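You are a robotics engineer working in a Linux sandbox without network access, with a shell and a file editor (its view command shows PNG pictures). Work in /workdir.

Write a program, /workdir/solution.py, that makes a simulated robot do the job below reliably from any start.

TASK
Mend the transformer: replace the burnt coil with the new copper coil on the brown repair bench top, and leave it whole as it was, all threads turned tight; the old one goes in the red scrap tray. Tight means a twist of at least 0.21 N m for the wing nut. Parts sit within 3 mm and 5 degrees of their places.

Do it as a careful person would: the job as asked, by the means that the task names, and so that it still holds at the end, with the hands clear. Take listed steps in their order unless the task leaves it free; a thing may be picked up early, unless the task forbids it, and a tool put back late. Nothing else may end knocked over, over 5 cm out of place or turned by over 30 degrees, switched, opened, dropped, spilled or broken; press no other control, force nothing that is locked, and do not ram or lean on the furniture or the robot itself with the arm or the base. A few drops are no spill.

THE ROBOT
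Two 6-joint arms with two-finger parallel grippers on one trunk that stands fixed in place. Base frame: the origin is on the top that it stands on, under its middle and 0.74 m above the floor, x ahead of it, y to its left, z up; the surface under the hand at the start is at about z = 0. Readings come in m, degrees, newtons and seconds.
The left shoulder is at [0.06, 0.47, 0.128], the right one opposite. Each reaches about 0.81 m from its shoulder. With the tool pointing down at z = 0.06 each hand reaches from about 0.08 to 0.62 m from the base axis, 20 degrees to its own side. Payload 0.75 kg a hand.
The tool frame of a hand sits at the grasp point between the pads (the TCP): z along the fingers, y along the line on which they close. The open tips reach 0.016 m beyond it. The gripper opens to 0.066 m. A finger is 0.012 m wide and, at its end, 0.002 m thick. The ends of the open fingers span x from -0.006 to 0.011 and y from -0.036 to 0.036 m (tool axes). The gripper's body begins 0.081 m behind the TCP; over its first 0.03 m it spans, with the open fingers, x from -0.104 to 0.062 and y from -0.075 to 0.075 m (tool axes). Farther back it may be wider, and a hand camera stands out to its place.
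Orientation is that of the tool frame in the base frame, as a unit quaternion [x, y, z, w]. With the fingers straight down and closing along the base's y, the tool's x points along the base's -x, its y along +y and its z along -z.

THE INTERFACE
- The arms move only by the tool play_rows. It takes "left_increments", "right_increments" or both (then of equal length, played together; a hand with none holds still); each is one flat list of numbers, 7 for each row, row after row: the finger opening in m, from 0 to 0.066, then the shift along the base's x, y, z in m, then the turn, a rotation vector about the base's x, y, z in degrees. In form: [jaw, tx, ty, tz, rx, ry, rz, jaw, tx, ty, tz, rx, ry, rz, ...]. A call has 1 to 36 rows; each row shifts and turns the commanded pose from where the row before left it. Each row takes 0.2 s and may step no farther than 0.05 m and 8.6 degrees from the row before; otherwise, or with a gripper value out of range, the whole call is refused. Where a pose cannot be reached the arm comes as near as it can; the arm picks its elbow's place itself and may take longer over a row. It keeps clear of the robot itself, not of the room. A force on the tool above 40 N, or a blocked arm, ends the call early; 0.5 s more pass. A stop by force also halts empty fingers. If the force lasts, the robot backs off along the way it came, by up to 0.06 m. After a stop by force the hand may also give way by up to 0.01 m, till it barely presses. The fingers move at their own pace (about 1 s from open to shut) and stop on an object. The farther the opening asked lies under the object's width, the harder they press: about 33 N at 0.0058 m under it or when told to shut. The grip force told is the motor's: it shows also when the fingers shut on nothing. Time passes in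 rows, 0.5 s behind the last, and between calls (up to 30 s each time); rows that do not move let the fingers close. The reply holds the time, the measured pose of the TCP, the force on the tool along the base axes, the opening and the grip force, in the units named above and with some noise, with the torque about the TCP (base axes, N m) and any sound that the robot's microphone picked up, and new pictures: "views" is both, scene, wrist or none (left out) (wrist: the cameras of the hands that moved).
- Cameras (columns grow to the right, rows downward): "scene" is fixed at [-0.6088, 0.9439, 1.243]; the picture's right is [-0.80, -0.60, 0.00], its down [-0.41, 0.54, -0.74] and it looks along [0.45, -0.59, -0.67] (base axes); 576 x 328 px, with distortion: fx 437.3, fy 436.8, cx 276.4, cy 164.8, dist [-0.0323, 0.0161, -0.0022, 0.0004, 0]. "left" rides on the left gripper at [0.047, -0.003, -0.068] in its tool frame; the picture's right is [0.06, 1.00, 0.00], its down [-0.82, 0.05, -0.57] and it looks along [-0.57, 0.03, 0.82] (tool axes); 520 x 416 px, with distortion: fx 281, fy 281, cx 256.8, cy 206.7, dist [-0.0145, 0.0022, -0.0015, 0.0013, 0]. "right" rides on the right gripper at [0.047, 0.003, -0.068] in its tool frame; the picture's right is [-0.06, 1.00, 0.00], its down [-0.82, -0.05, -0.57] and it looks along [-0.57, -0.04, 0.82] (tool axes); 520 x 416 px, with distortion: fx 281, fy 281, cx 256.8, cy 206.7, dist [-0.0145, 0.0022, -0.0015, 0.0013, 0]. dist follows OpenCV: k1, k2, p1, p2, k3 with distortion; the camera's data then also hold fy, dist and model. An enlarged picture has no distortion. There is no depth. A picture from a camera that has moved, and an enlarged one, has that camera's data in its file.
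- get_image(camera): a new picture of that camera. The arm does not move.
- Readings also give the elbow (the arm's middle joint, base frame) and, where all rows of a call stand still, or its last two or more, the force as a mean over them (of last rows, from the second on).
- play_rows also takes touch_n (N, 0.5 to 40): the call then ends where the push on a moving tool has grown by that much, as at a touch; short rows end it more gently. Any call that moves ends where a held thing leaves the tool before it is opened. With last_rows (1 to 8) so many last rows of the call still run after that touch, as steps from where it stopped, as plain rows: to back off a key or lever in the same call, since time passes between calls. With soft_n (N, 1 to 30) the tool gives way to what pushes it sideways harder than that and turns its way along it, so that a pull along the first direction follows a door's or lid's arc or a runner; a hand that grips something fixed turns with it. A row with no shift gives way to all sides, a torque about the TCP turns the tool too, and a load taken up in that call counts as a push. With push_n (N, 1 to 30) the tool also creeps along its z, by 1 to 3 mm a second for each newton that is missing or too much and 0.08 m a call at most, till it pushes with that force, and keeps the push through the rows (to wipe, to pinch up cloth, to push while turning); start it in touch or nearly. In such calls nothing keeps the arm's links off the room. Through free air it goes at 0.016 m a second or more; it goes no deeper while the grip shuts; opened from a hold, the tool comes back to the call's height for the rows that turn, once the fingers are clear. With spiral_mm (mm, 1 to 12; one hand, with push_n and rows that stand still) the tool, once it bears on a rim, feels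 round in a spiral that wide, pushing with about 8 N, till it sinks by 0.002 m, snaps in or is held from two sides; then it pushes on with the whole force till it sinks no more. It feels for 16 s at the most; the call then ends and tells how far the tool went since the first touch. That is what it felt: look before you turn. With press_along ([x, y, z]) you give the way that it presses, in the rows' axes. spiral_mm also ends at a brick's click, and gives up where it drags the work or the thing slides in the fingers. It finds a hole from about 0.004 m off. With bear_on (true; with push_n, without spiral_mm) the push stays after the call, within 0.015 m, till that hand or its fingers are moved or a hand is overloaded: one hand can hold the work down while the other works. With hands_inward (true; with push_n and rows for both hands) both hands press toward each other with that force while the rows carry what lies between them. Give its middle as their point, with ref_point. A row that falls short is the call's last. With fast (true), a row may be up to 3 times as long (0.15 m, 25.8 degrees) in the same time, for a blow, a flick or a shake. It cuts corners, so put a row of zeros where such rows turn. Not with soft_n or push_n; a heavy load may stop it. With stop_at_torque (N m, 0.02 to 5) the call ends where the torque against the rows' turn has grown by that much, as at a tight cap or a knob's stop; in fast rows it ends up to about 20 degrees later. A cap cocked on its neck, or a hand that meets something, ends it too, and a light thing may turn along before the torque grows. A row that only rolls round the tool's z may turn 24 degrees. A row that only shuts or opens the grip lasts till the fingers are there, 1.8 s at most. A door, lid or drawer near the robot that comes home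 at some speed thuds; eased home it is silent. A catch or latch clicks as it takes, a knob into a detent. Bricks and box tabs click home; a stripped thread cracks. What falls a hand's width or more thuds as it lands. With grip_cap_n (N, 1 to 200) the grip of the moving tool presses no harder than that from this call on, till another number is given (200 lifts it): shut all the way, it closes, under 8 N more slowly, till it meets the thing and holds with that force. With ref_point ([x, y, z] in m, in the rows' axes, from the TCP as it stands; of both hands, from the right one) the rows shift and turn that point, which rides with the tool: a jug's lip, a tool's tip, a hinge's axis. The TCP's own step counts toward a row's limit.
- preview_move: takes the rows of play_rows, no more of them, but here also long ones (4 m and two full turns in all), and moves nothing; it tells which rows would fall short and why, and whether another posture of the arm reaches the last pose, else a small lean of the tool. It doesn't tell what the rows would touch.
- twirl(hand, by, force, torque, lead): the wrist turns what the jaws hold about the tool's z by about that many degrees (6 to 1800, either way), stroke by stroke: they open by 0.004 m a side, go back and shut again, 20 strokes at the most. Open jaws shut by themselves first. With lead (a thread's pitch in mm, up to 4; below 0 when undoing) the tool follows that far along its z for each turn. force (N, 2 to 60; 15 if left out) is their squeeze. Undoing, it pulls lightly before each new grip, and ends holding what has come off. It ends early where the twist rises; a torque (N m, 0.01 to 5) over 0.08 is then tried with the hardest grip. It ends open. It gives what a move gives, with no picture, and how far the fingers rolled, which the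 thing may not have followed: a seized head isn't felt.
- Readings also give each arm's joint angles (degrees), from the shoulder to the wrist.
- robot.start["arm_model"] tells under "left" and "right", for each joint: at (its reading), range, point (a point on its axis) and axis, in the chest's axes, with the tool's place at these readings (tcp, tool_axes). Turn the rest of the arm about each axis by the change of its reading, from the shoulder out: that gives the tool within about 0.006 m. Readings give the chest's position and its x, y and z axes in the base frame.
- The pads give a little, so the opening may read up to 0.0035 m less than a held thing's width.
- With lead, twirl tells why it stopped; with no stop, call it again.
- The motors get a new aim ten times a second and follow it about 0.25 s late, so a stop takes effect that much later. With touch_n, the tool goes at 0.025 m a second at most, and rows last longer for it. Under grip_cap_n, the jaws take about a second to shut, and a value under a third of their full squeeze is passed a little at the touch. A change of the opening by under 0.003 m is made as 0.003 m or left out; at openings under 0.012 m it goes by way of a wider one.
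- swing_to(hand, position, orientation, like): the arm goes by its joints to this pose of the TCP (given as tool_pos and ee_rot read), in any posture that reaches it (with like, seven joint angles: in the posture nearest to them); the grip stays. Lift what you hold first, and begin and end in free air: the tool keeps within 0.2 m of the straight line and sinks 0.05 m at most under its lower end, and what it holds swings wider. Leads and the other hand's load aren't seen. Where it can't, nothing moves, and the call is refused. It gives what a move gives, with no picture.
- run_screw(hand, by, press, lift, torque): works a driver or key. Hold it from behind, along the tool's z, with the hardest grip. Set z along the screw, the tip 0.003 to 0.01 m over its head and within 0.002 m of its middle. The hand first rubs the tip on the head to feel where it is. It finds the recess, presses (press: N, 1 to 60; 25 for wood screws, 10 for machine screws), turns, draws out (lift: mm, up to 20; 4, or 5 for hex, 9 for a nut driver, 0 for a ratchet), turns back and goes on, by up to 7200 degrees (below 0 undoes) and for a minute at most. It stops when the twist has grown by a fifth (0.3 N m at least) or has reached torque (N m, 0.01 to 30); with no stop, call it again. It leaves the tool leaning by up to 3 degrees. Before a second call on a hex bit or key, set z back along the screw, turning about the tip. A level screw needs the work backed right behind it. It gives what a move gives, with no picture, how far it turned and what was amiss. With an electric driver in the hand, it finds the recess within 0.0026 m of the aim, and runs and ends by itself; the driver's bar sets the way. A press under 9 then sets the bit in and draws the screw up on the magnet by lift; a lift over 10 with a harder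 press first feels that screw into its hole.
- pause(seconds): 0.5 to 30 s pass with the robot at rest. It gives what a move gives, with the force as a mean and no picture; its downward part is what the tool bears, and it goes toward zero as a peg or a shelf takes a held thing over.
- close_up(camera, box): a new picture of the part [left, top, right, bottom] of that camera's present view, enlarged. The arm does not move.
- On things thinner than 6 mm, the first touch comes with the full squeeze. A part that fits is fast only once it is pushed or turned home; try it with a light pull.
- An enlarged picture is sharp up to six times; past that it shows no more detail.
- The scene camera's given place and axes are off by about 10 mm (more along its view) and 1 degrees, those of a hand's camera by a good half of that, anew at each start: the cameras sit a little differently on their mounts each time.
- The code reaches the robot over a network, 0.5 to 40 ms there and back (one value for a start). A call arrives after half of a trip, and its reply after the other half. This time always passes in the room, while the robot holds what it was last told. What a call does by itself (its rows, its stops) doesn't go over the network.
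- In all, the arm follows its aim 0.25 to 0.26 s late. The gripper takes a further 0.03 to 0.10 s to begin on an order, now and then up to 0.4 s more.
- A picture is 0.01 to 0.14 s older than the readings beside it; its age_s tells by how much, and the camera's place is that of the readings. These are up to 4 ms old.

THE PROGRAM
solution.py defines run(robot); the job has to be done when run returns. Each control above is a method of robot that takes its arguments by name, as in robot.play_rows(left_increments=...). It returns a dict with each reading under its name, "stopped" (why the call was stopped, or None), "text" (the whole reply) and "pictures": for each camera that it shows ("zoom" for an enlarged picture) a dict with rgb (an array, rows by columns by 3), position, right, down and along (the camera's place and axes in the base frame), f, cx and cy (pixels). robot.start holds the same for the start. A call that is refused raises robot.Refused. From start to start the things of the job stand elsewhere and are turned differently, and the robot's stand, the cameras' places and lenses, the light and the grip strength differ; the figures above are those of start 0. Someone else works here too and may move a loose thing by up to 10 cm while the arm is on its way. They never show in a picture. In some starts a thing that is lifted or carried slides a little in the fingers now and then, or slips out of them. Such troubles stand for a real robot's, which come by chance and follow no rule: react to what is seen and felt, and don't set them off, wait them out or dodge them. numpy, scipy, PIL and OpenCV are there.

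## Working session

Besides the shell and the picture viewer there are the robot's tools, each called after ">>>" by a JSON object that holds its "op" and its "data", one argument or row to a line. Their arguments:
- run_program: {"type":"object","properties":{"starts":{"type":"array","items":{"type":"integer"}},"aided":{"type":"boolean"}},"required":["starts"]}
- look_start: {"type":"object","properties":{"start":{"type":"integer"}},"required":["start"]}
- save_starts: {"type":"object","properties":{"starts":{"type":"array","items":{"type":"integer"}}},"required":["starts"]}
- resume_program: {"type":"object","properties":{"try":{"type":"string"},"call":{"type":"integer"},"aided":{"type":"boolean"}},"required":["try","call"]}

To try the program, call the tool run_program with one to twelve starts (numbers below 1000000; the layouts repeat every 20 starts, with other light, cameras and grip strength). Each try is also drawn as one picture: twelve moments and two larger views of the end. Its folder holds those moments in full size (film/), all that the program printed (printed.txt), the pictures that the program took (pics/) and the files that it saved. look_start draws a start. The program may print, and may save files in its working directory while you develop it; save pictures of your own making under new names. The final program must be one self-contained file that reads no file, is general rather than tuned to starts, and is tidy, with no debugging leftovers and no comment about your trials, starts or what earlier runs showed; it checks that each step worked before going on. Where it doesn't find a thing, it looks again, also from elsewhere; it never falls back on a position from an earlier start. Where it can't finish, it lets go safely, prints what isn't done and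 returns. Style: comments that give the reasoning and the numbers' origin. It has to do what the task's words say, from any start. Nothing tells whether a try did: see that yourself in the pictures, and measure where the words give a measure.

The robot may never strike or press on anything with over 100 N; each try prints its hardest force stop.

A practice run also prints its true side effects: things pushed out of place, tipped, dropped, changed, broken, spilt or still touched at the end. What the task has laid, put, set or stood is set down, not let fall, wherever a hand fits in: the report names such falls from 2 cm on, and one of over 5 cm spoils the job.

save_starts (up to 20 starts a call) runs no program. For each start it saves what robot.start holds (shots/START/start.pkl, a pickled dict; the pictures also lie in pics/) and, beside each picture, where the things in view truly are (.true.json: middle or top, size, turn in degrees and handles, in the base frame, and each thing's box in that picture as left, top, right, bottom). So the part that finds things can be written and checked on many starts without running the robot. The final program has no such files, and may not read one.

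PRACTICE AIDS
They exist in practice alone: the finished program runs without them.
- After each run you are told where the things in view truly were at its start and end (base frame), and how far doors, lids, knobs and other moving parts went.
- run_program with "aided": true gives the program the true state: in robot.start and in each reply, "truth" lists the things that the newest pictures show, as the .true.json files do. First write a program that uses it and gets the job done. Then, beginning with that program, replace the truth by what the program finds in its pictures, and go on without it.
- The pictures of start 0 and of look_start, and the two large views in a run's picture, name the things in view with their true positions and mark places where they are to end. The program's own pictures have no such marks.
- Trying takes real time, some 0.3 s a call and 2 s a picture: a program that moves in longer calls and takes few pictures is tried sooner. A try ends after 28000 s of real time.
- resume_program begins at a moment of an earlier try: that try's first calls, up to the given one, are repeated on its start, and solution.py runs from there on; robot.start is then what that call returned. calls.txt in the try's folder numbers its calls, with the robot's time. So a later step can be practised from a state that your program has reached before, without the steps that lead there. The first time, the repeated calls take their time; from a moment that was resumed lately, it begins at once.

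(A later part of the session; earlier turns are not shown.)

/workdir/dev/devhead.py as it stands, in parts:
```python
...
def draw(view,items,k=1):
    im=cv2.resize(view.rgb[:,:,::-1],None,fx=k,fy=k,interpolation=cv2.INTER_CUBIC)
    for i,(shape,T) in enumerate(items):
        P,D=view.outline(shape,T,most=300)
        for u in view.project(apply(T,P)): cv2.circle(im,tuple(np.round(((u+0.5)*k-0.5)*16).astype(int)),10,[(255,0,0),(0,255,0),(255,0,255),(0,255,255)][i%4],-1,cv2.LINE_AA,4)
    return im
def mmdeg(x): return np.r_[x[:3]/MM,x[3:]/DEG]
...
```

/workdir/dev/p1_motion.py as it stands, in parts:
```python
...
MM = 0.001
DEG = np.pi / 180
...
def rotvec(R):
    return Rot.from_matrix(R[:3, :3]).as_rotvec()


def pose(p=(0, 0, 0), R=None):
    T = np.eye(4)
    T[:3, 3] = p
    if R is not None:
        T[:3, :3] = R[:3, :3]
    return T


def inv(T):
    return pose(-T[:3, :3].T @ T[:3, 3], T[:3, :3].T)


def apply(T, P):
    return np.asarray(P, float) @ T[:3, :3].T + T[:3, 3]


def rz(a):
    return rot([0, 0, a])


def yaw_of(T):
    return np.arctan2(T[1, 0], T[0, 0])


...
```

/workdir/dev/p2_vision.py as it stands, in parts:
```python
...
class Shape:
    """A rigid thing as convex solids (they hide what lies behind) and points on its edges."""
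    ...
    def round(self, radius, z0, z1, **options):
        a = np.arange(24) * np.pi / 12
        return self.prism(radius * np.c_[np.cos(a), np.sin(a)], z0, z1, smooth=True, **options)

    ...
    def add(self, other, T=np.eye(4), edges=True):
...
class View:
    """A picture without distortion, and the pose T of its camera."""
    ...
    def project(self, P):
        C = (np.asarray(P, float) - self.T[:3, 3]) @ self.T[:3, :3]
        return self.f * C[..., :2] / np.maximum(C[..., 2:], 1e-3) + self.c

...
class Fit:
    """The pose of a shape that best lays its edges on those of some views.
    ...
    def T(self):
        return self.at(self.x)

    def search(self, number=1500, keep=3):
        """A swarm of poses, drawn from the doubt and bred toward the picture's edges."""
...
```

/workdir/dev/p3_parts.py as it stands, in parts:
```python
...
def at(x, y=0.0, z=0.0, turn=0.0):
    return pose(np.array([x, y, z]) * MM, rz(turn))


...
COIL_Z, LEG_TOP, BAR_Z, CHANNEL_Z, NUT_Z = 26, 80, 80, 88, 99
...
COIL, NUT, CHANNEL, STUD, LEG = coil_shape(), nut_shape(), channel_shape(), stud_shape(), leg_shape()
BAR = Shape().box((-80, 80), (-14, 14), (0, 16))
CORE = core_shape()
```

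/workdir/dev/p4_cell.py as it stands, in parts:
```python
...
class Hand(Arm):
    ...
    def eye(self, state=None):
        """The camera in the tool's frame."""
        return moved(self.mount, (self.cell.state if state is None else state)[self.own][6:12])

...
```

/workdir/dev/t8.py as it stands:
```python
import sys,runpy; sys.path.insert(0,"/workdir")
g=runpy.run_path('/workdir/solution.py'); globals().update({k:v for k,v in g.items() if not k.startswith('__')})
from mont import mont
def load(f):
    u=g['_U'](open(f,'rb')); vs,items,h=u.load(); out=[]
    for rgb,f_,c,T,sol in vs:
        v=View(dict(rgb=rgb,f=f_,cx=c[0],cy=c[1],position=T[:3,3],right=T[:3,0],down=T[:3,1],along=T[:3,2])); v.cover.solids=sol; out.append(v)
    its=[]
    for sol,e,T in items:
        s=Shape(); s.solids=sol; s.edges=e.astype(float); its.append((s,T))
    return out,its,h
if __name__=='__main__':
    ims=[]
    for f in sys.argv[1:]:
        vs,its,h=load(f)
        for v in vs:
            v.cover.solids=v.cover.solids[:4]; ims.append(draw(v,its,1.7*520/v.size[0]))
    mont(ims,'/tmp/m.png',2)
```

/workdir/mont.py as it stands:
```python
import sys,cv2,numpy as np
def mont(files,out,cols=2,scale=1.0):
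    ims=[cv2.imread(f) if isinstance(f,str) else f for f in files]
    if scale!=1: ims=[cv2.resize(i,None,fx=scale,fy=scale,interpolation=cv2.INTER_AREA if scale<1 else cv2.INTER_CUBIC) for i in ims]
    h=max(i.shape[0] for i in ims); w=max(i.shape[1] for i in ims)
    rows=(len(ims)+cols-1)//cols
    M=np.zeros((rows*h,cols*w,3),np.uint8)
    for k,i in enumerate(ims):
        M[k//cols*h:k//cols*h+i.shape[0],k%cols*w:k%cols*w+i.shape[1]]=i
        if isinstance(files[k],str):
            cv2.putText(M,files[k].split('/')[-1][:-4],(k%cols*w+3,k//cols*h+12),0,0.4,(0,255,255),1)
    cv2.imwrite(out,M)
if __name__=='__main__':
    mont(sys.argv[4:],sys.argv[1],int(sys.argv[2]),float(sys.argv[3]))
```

View /tmp/m.png

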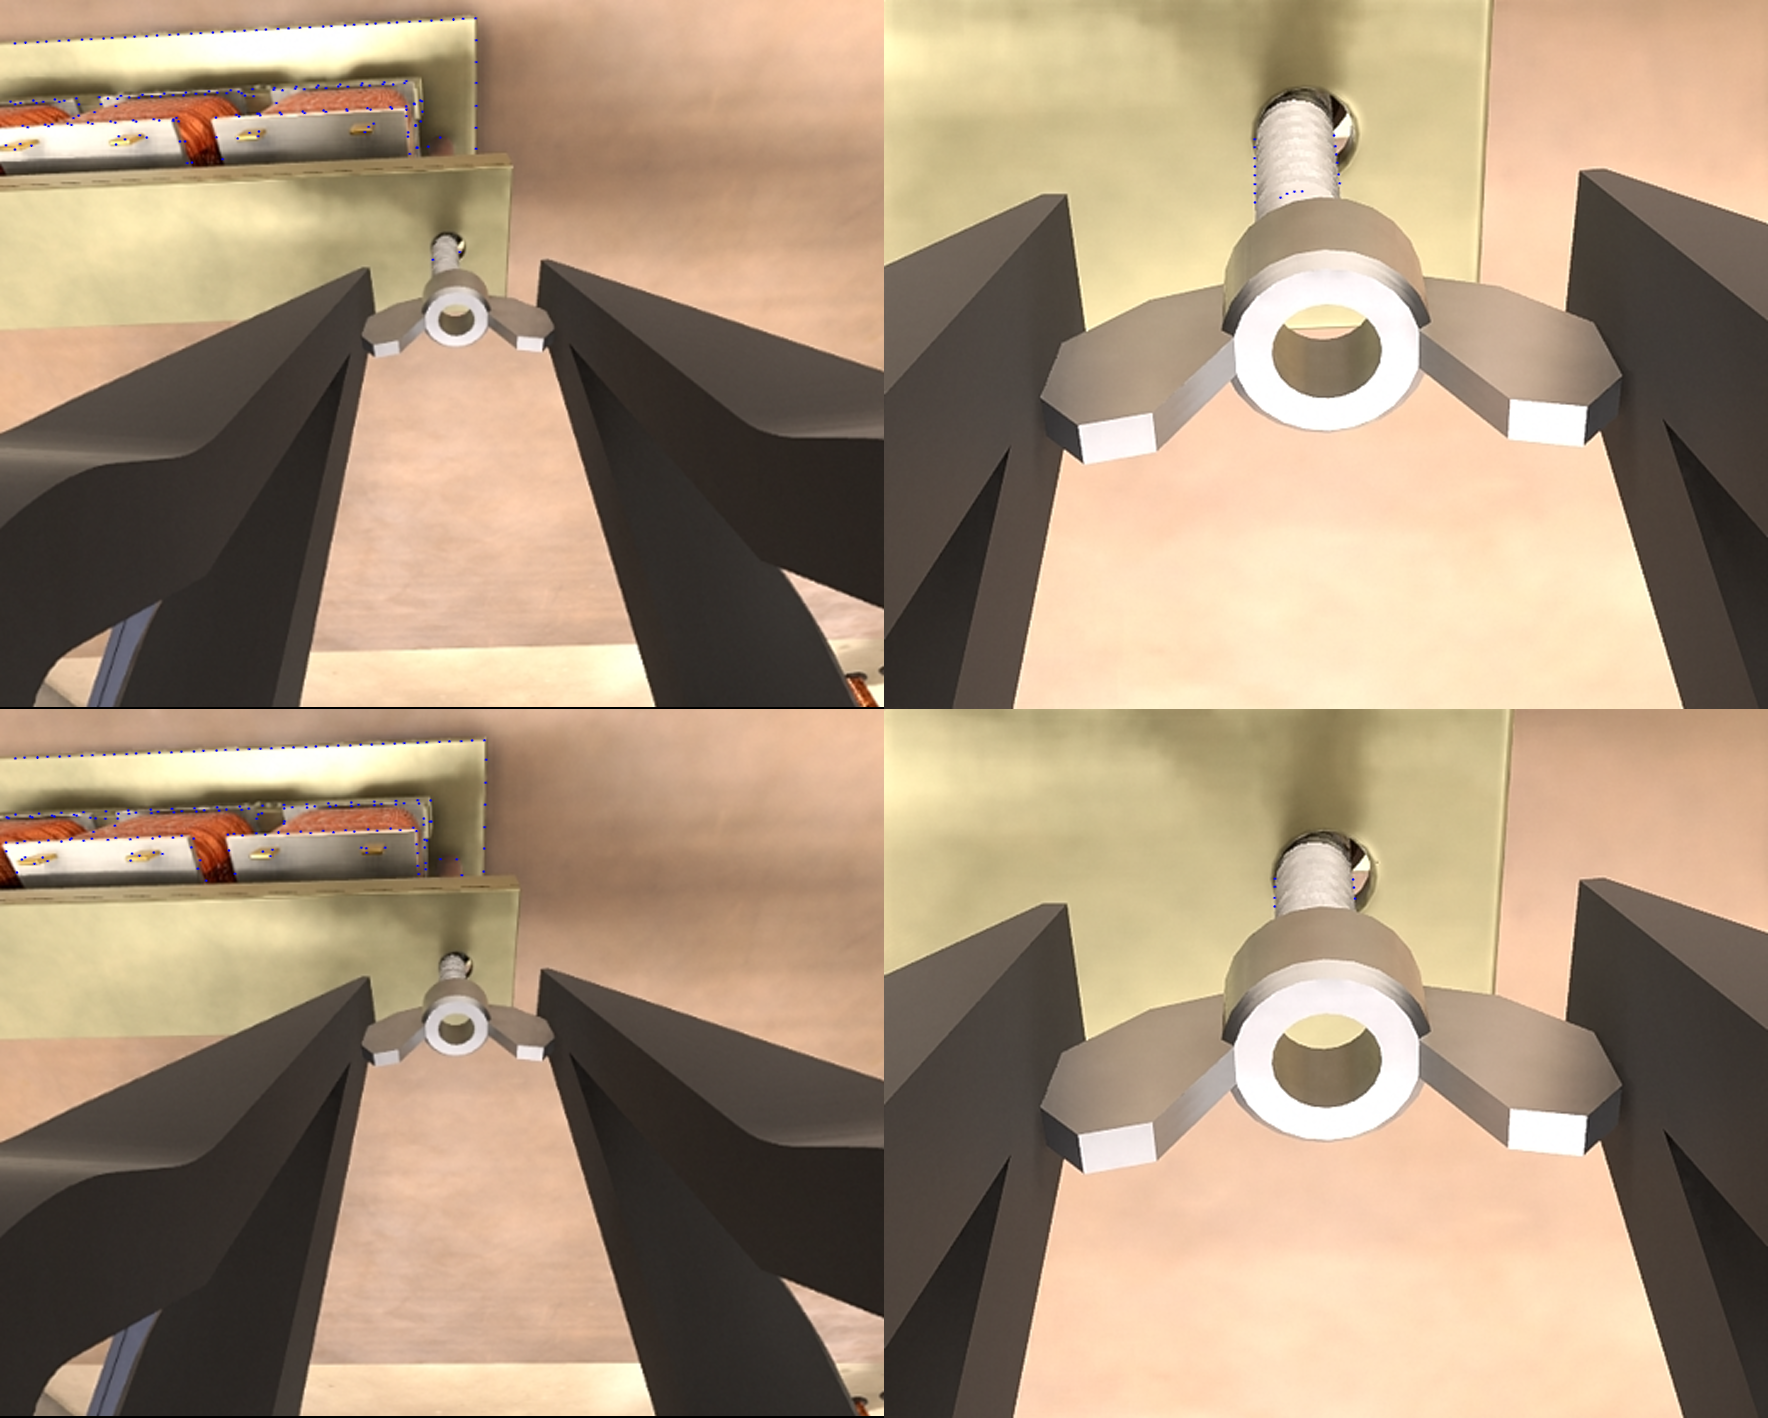

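```bash
cd /workdir && cat > dev/t10.py <<'EOF'
import sys; sys.path.insert(0,'/workdir/dev')
from t8 import *
TIP=Shape().round(3,-1.5,0,taper=2/3,edges='ts')
TIP2=Shape().round(2,-0.1,0,edges='t')
ims=[]
for f in sys.argv[1:]:
    vs,its,h=load(f); v=vs[-1]; v.cover.solids=v.cover.solids[:4]
    core=[T for s,T in its if len(s.solids)>10][0]; nut=its[0][1]
    fit=Fit(NUT,[v],nut,np.r_[[1*MM]*3,[1.5*DEG]*3]).search()
    rel=inv(core)@fit.T
    out=[]
    for shape in (TIP,TIP2):
        g=fit.T@pose([0,0,(114*MM-rel[2,3])]); ax=np.kron(np.eye(2),g[:3,:3])
        t=Fit(shape,[v],g,ax*np.r_[0.05*MM,0.05*MM,1.0*MM,[0.01*DEG]*3]**2@ax.T).search()
        out+=[t.match,15-(inv(fit.T)@t.T)[2,3]/MM]
    print(f[-26:],'%.2f'%fit.match,rel[:3,3]/MM-[0,0,99],rotvec(rel@pose(R=rz(-yaw_of(rel))))[:2]/DEG,np.array(out))
    im=draw(v,[(NUT,fit.T),(TIP2,t.T)],3); u=(v.project(apply(fit.T,[0,0,0.008]))*3).astype(int)
    ims.append(im[u[1]-200:u[1]+200,u[0]-200:u[0]+200])
mont(ims,'/tmp/m.png',4)
EOF
python3 dev/t10.py runs/018_start3/v00{17,23,29,34,40,45}_see.pkl runs/018_start3/v01{21,28,32,37}_see.pkl runs/023_start3/v0{469,503,508,513}_see.pkl runs/024_start3/v0{519,525,531}_see.pkl; grep -n "stroke\|see wing" runs/018_start3/printed.txt | head -12 | cut -c1-200
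```

```text
s/018_start3/v0017_see.pkl 0.62 [85.94  0.14 -0.04] [-0.22 -0.2 ] [ 0.69 -0.09  0.69 -0.09]
s/018_start3/v0023_see.pkl 0.58 [86.01  0.05  0.28] [-0.47 -0.04] [0.7  0.28 0.68 0.31]
s/018_start3/v0029_see.pkl 0.58 [86.06  0.11  0.66] [-0.36 -0.04] [0.67 0.77 0.66 0.79]
s/018_start3/v0034_see.pkl 0.59 [86.   -0.01  1.33] [-0.48 -0.05] [0.71 1.34 0.7  1.34]
s/018_start3/v0040_see.pkl 0.59 [86.04  0.08  1.7 ] [-0.59  0.04] [0.61 1.74 0.66 1.82]
s/018_start3/v0045_see.pkl 0.60 [86.06  0.1   2.1 ] [-0.6 -0. ] [0.65 2.32 0.65 2.32]
s/018_start3/v0121_see.pkl 0.69 [-85.87  -0.36  -0.4 ] [0.71 0.04] [ 0.77 -0.15  0.77 -0.15]
s/018_start3/v0128_see.pkl 0.68 [-85.86  -0.17   0.51] [1.15 0.66] [0.84 0.38 0.84 0.39]
s/018_start3/v0132_see.pkl 0.69 [-85.86  -0.14   1.08] [1.1  0.73] [0.85 0.87 0.85 0.87]
s/018_start3/v0137_see.pkl 0.71 [-85.85  -0.14   1.63] [1.11 0.74] [0.86 1.38 0.86 1.38]
s/023_start3/v0469_see.pkl 0.70 [85.6  -1.25  4.55] [ 1.7  -0.45] [0.73 5.26 0.71 5.28]
s/023_start3/v0503_see.pkl 0.70 [85.6  -1.27  1.46] [ 1.74 -0.55] [0.59 2.38 0.65 2.38]
s/023_start3/v0508_see.pkl 0.71 [85.56 -1.25  0.95] [ 1.7  -0.47] [0.64 1.79 0.7  1.79]
s/023_start3/v0513_see.pkl 0.68 [85.62 -1.29  0.48] [ 1.67 -0.57] [0.56 1.32 0.58 1.32]
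s/024_start3/v0519_see.pkl 0.68 [85.6  -1.23  0.02] [ 1.66 -0.5 ] [0.85 0.85 0.87 0.83]
s/024_start3/v0525_see.pkl 0.67 [85.33 -1.27 -0.58] [ 1.65 -0.54] [0.85 0.34 0.86 0.33]
s/024_start3/v0531_see.pkl 0.66 [85.56 -1.33 -1.02] [ 1.71 -0.52] [ 0.85 -0.15  0.86 -0.16]
7:[17 30]    see wing nut 0.61 n320 [ 0.15  0.07 -0.08 -0.13  0.22 -0.12] off seat [-0.07  0.15 -0.08 -0.22 -0.13 -0.12]
9:[20 37] stroke 164 None w 0.0313 F [ 0.1 -0.9 -1. ] T -0.1 [ 0.07  0.18 -0.1   0.23 -0.19 -0.16]
11:[23 40]    see wing nut 0.58 n325 [ 0.05  0.   -0.1   0.01  0.49  0.13] off seat [ -0.     0.05   0.27  -0.08   0.7  164.48]
13:[26 45] stroke 179 None w 0.0316 F [0.5 1.2 0.6] T -0.11 [-0.02  0.04  1.02  0.17  0.17  0.09]
15:[29 48]    see wing nut 0.59 n359 [ 0.12 -0.06 -0.12 -0.02  0.33  0.02] off seat [  0.06   0.12   0.65  -0.32  -0.07 -16.48]
17:[31 52] stroke 181 None w 0.0316 F [-0.2 -0.6 -0.1] T -0.06 [-0.54  0.29  1.23  0.15  0.07 -0.79]
19:[34 55]    see wing nut 0.59 n360 [-0.01  0.    0.21 -0.04  0.37  0.38] off seat [ -0.    -0.01   1.36  -0.13   0.52 164.57]
21:[37 61] stroke 179 None w 0.0313 F [-0.5  2.8  0.5] T -0.06 [-0.57  0.13 -0.43 -0.24  0.39  0.11]
23:[40 63]    see wing nut 0.59 n366 [ 0.08 -0.05 -0.12  0.01  0.45  0.55] off seat [  0.05   0.08   1.73  -0.45  -0.06 -15.62]
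25:[42 68] stroke 180 None w 0.0313 F [0.6 2.3 0.5] T -0.05 [ 0.39  0.02 -0.05 -0.3   0.2  -0.8 ]
27:[45 70]    see wing nut 0.60 n368 [ 0.11 -0.05 -0.1   0.    0.49 -0.15] off seat [  0.05   0.11   2.13  -0.09   0.7  164.58]
29:[47 75] stroke 179 None w 0.0316 F [  0.6  -4.5 -11.5] T -0.05 [ 0.14 -0.    0.49 -0.31  0.32 -0.29]
```

View /tmp/m.png

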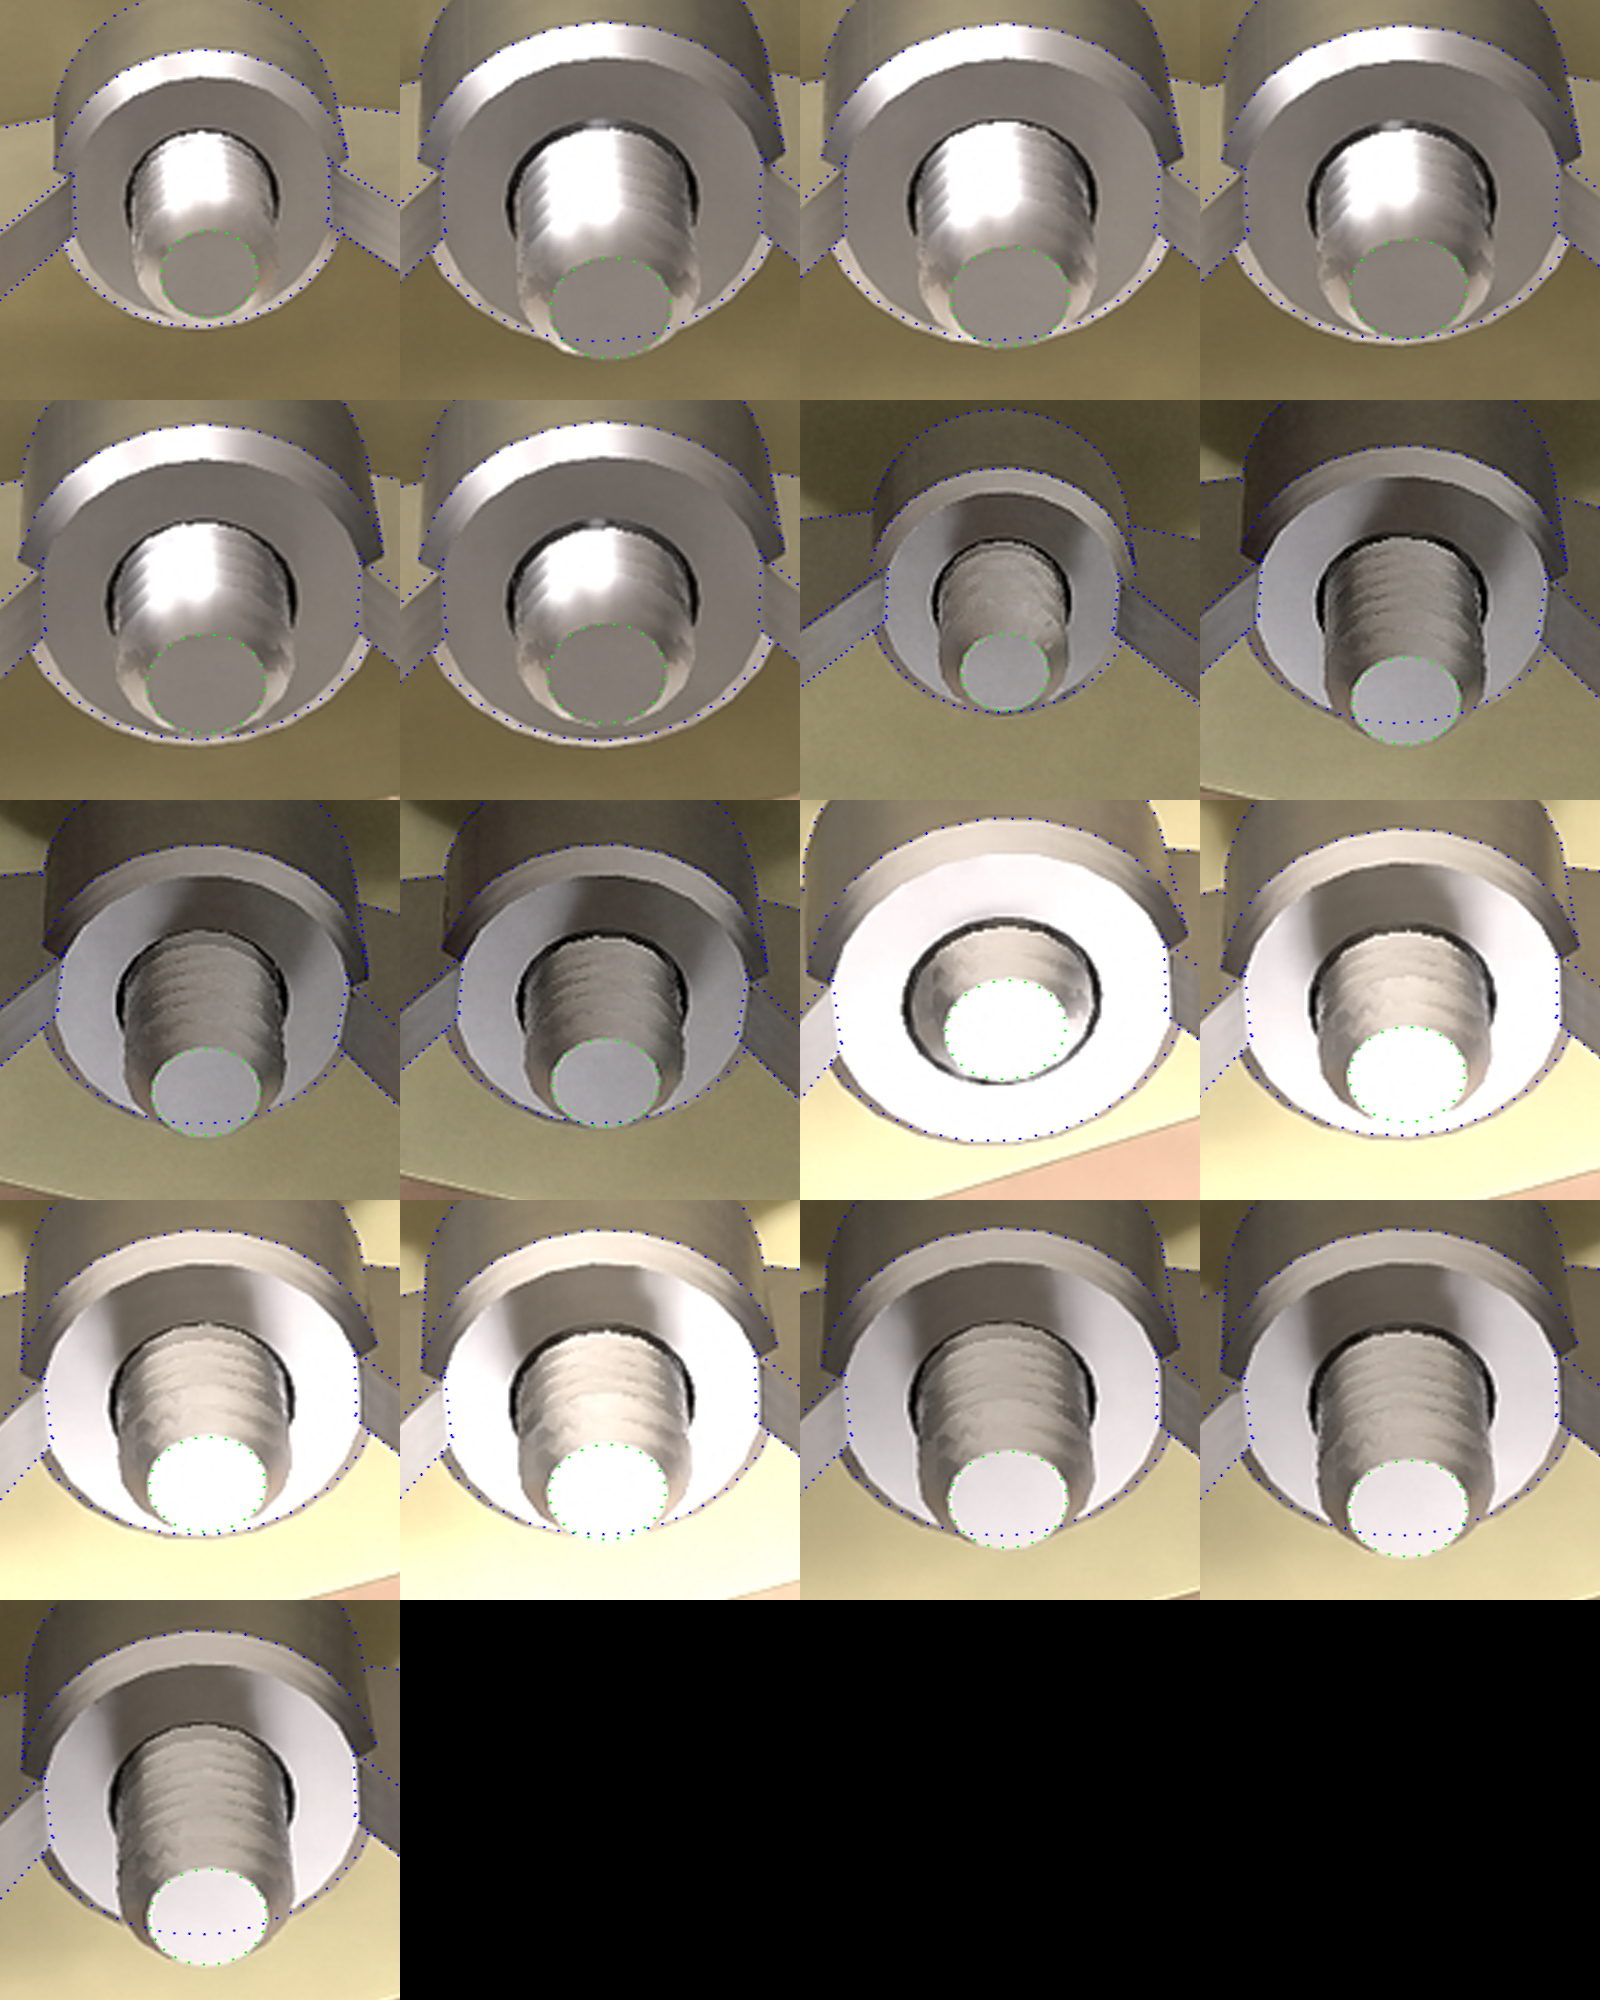

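```bash
cd /workdir && ls runs/023_start3/pics | tail -12; ls runs/023_start3/pics | wc -l; cat > dev/t9.py <<'EOF'
import sys; sys.path.insert(0,'/workdir/dev')
from t8 import *
import glob,json
def asm(ch,dy=0):
    return Shape().add(CORE).add(BAR,at(0,0,BAR_Z),edges=False).add(COIL,at(0,0,COIL_Z),edges=False).add(CHANNEL,at(0,dy,CHANNEL_Z),edges=ch)
def pic(f):
    d=json.load(open(f[:-4]+'.json')); d['rgb']=cv2.imread(f)[:,:,::-1]; return View(d)
ims=[]
vs,its,h=load(sys.argv[1]); w=pic(sys.argv[2]); w.T=vs[0].T; w.cover=vs[0].cover; w.cover.solids=w.cover.solids[:4]; w.cover.add(NUT,its[0][1]); vs=[w]+vs
core=[T for s,T in its if len(s.solids)>10][0]; nut=its[0][1]
for ch in (True,False):
    fit=Fit(asm(ch),vs,core,np.r_[[1.5*MM]*3,[0.8*DEG]*3],apply(core,[0.086,0,0.11])).search()
    print(ch,'%.2f'%fit.match,fit.count,mmdeg(fit.x),mmdeg(np.sqrt(np.diag(fit.cov))),(inv(fit.T)@nut)[:3,3]/MM)
    ims.append(draw(w,[(asm(True),fit.T)],3))
mont(ims,'/tmp/m.png',1)
EOF
```

```text
556_right.json
556_right.png
557_zoom.json
557_zoom.png
561_right.json
561_right.png
562_zoom.json
562_zoom.png
566_right.json
566_right.png
567_zoom.json
567_zoom.png
116
```

```bash
cd /workdir && python3 dev/t9.py runs/023_start3/v0513_see.pkl runs/023_start3/pics/566_right.png
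```

```text
True 0.66 577 [ 0.05 -0.16 -0.16  0.09  0.1  -0.05] [0.05 0.04 0.11 0.1  0.07 0.07] [85.46 -1.33 99.7 ]
False 0.72 420 [-0.53  0.19  0.8  -0.15 -0.27 -0.02] [0.12 0.05 0.23 0.07 0.09 0.07] [85.77 -0.82 98.74]
```

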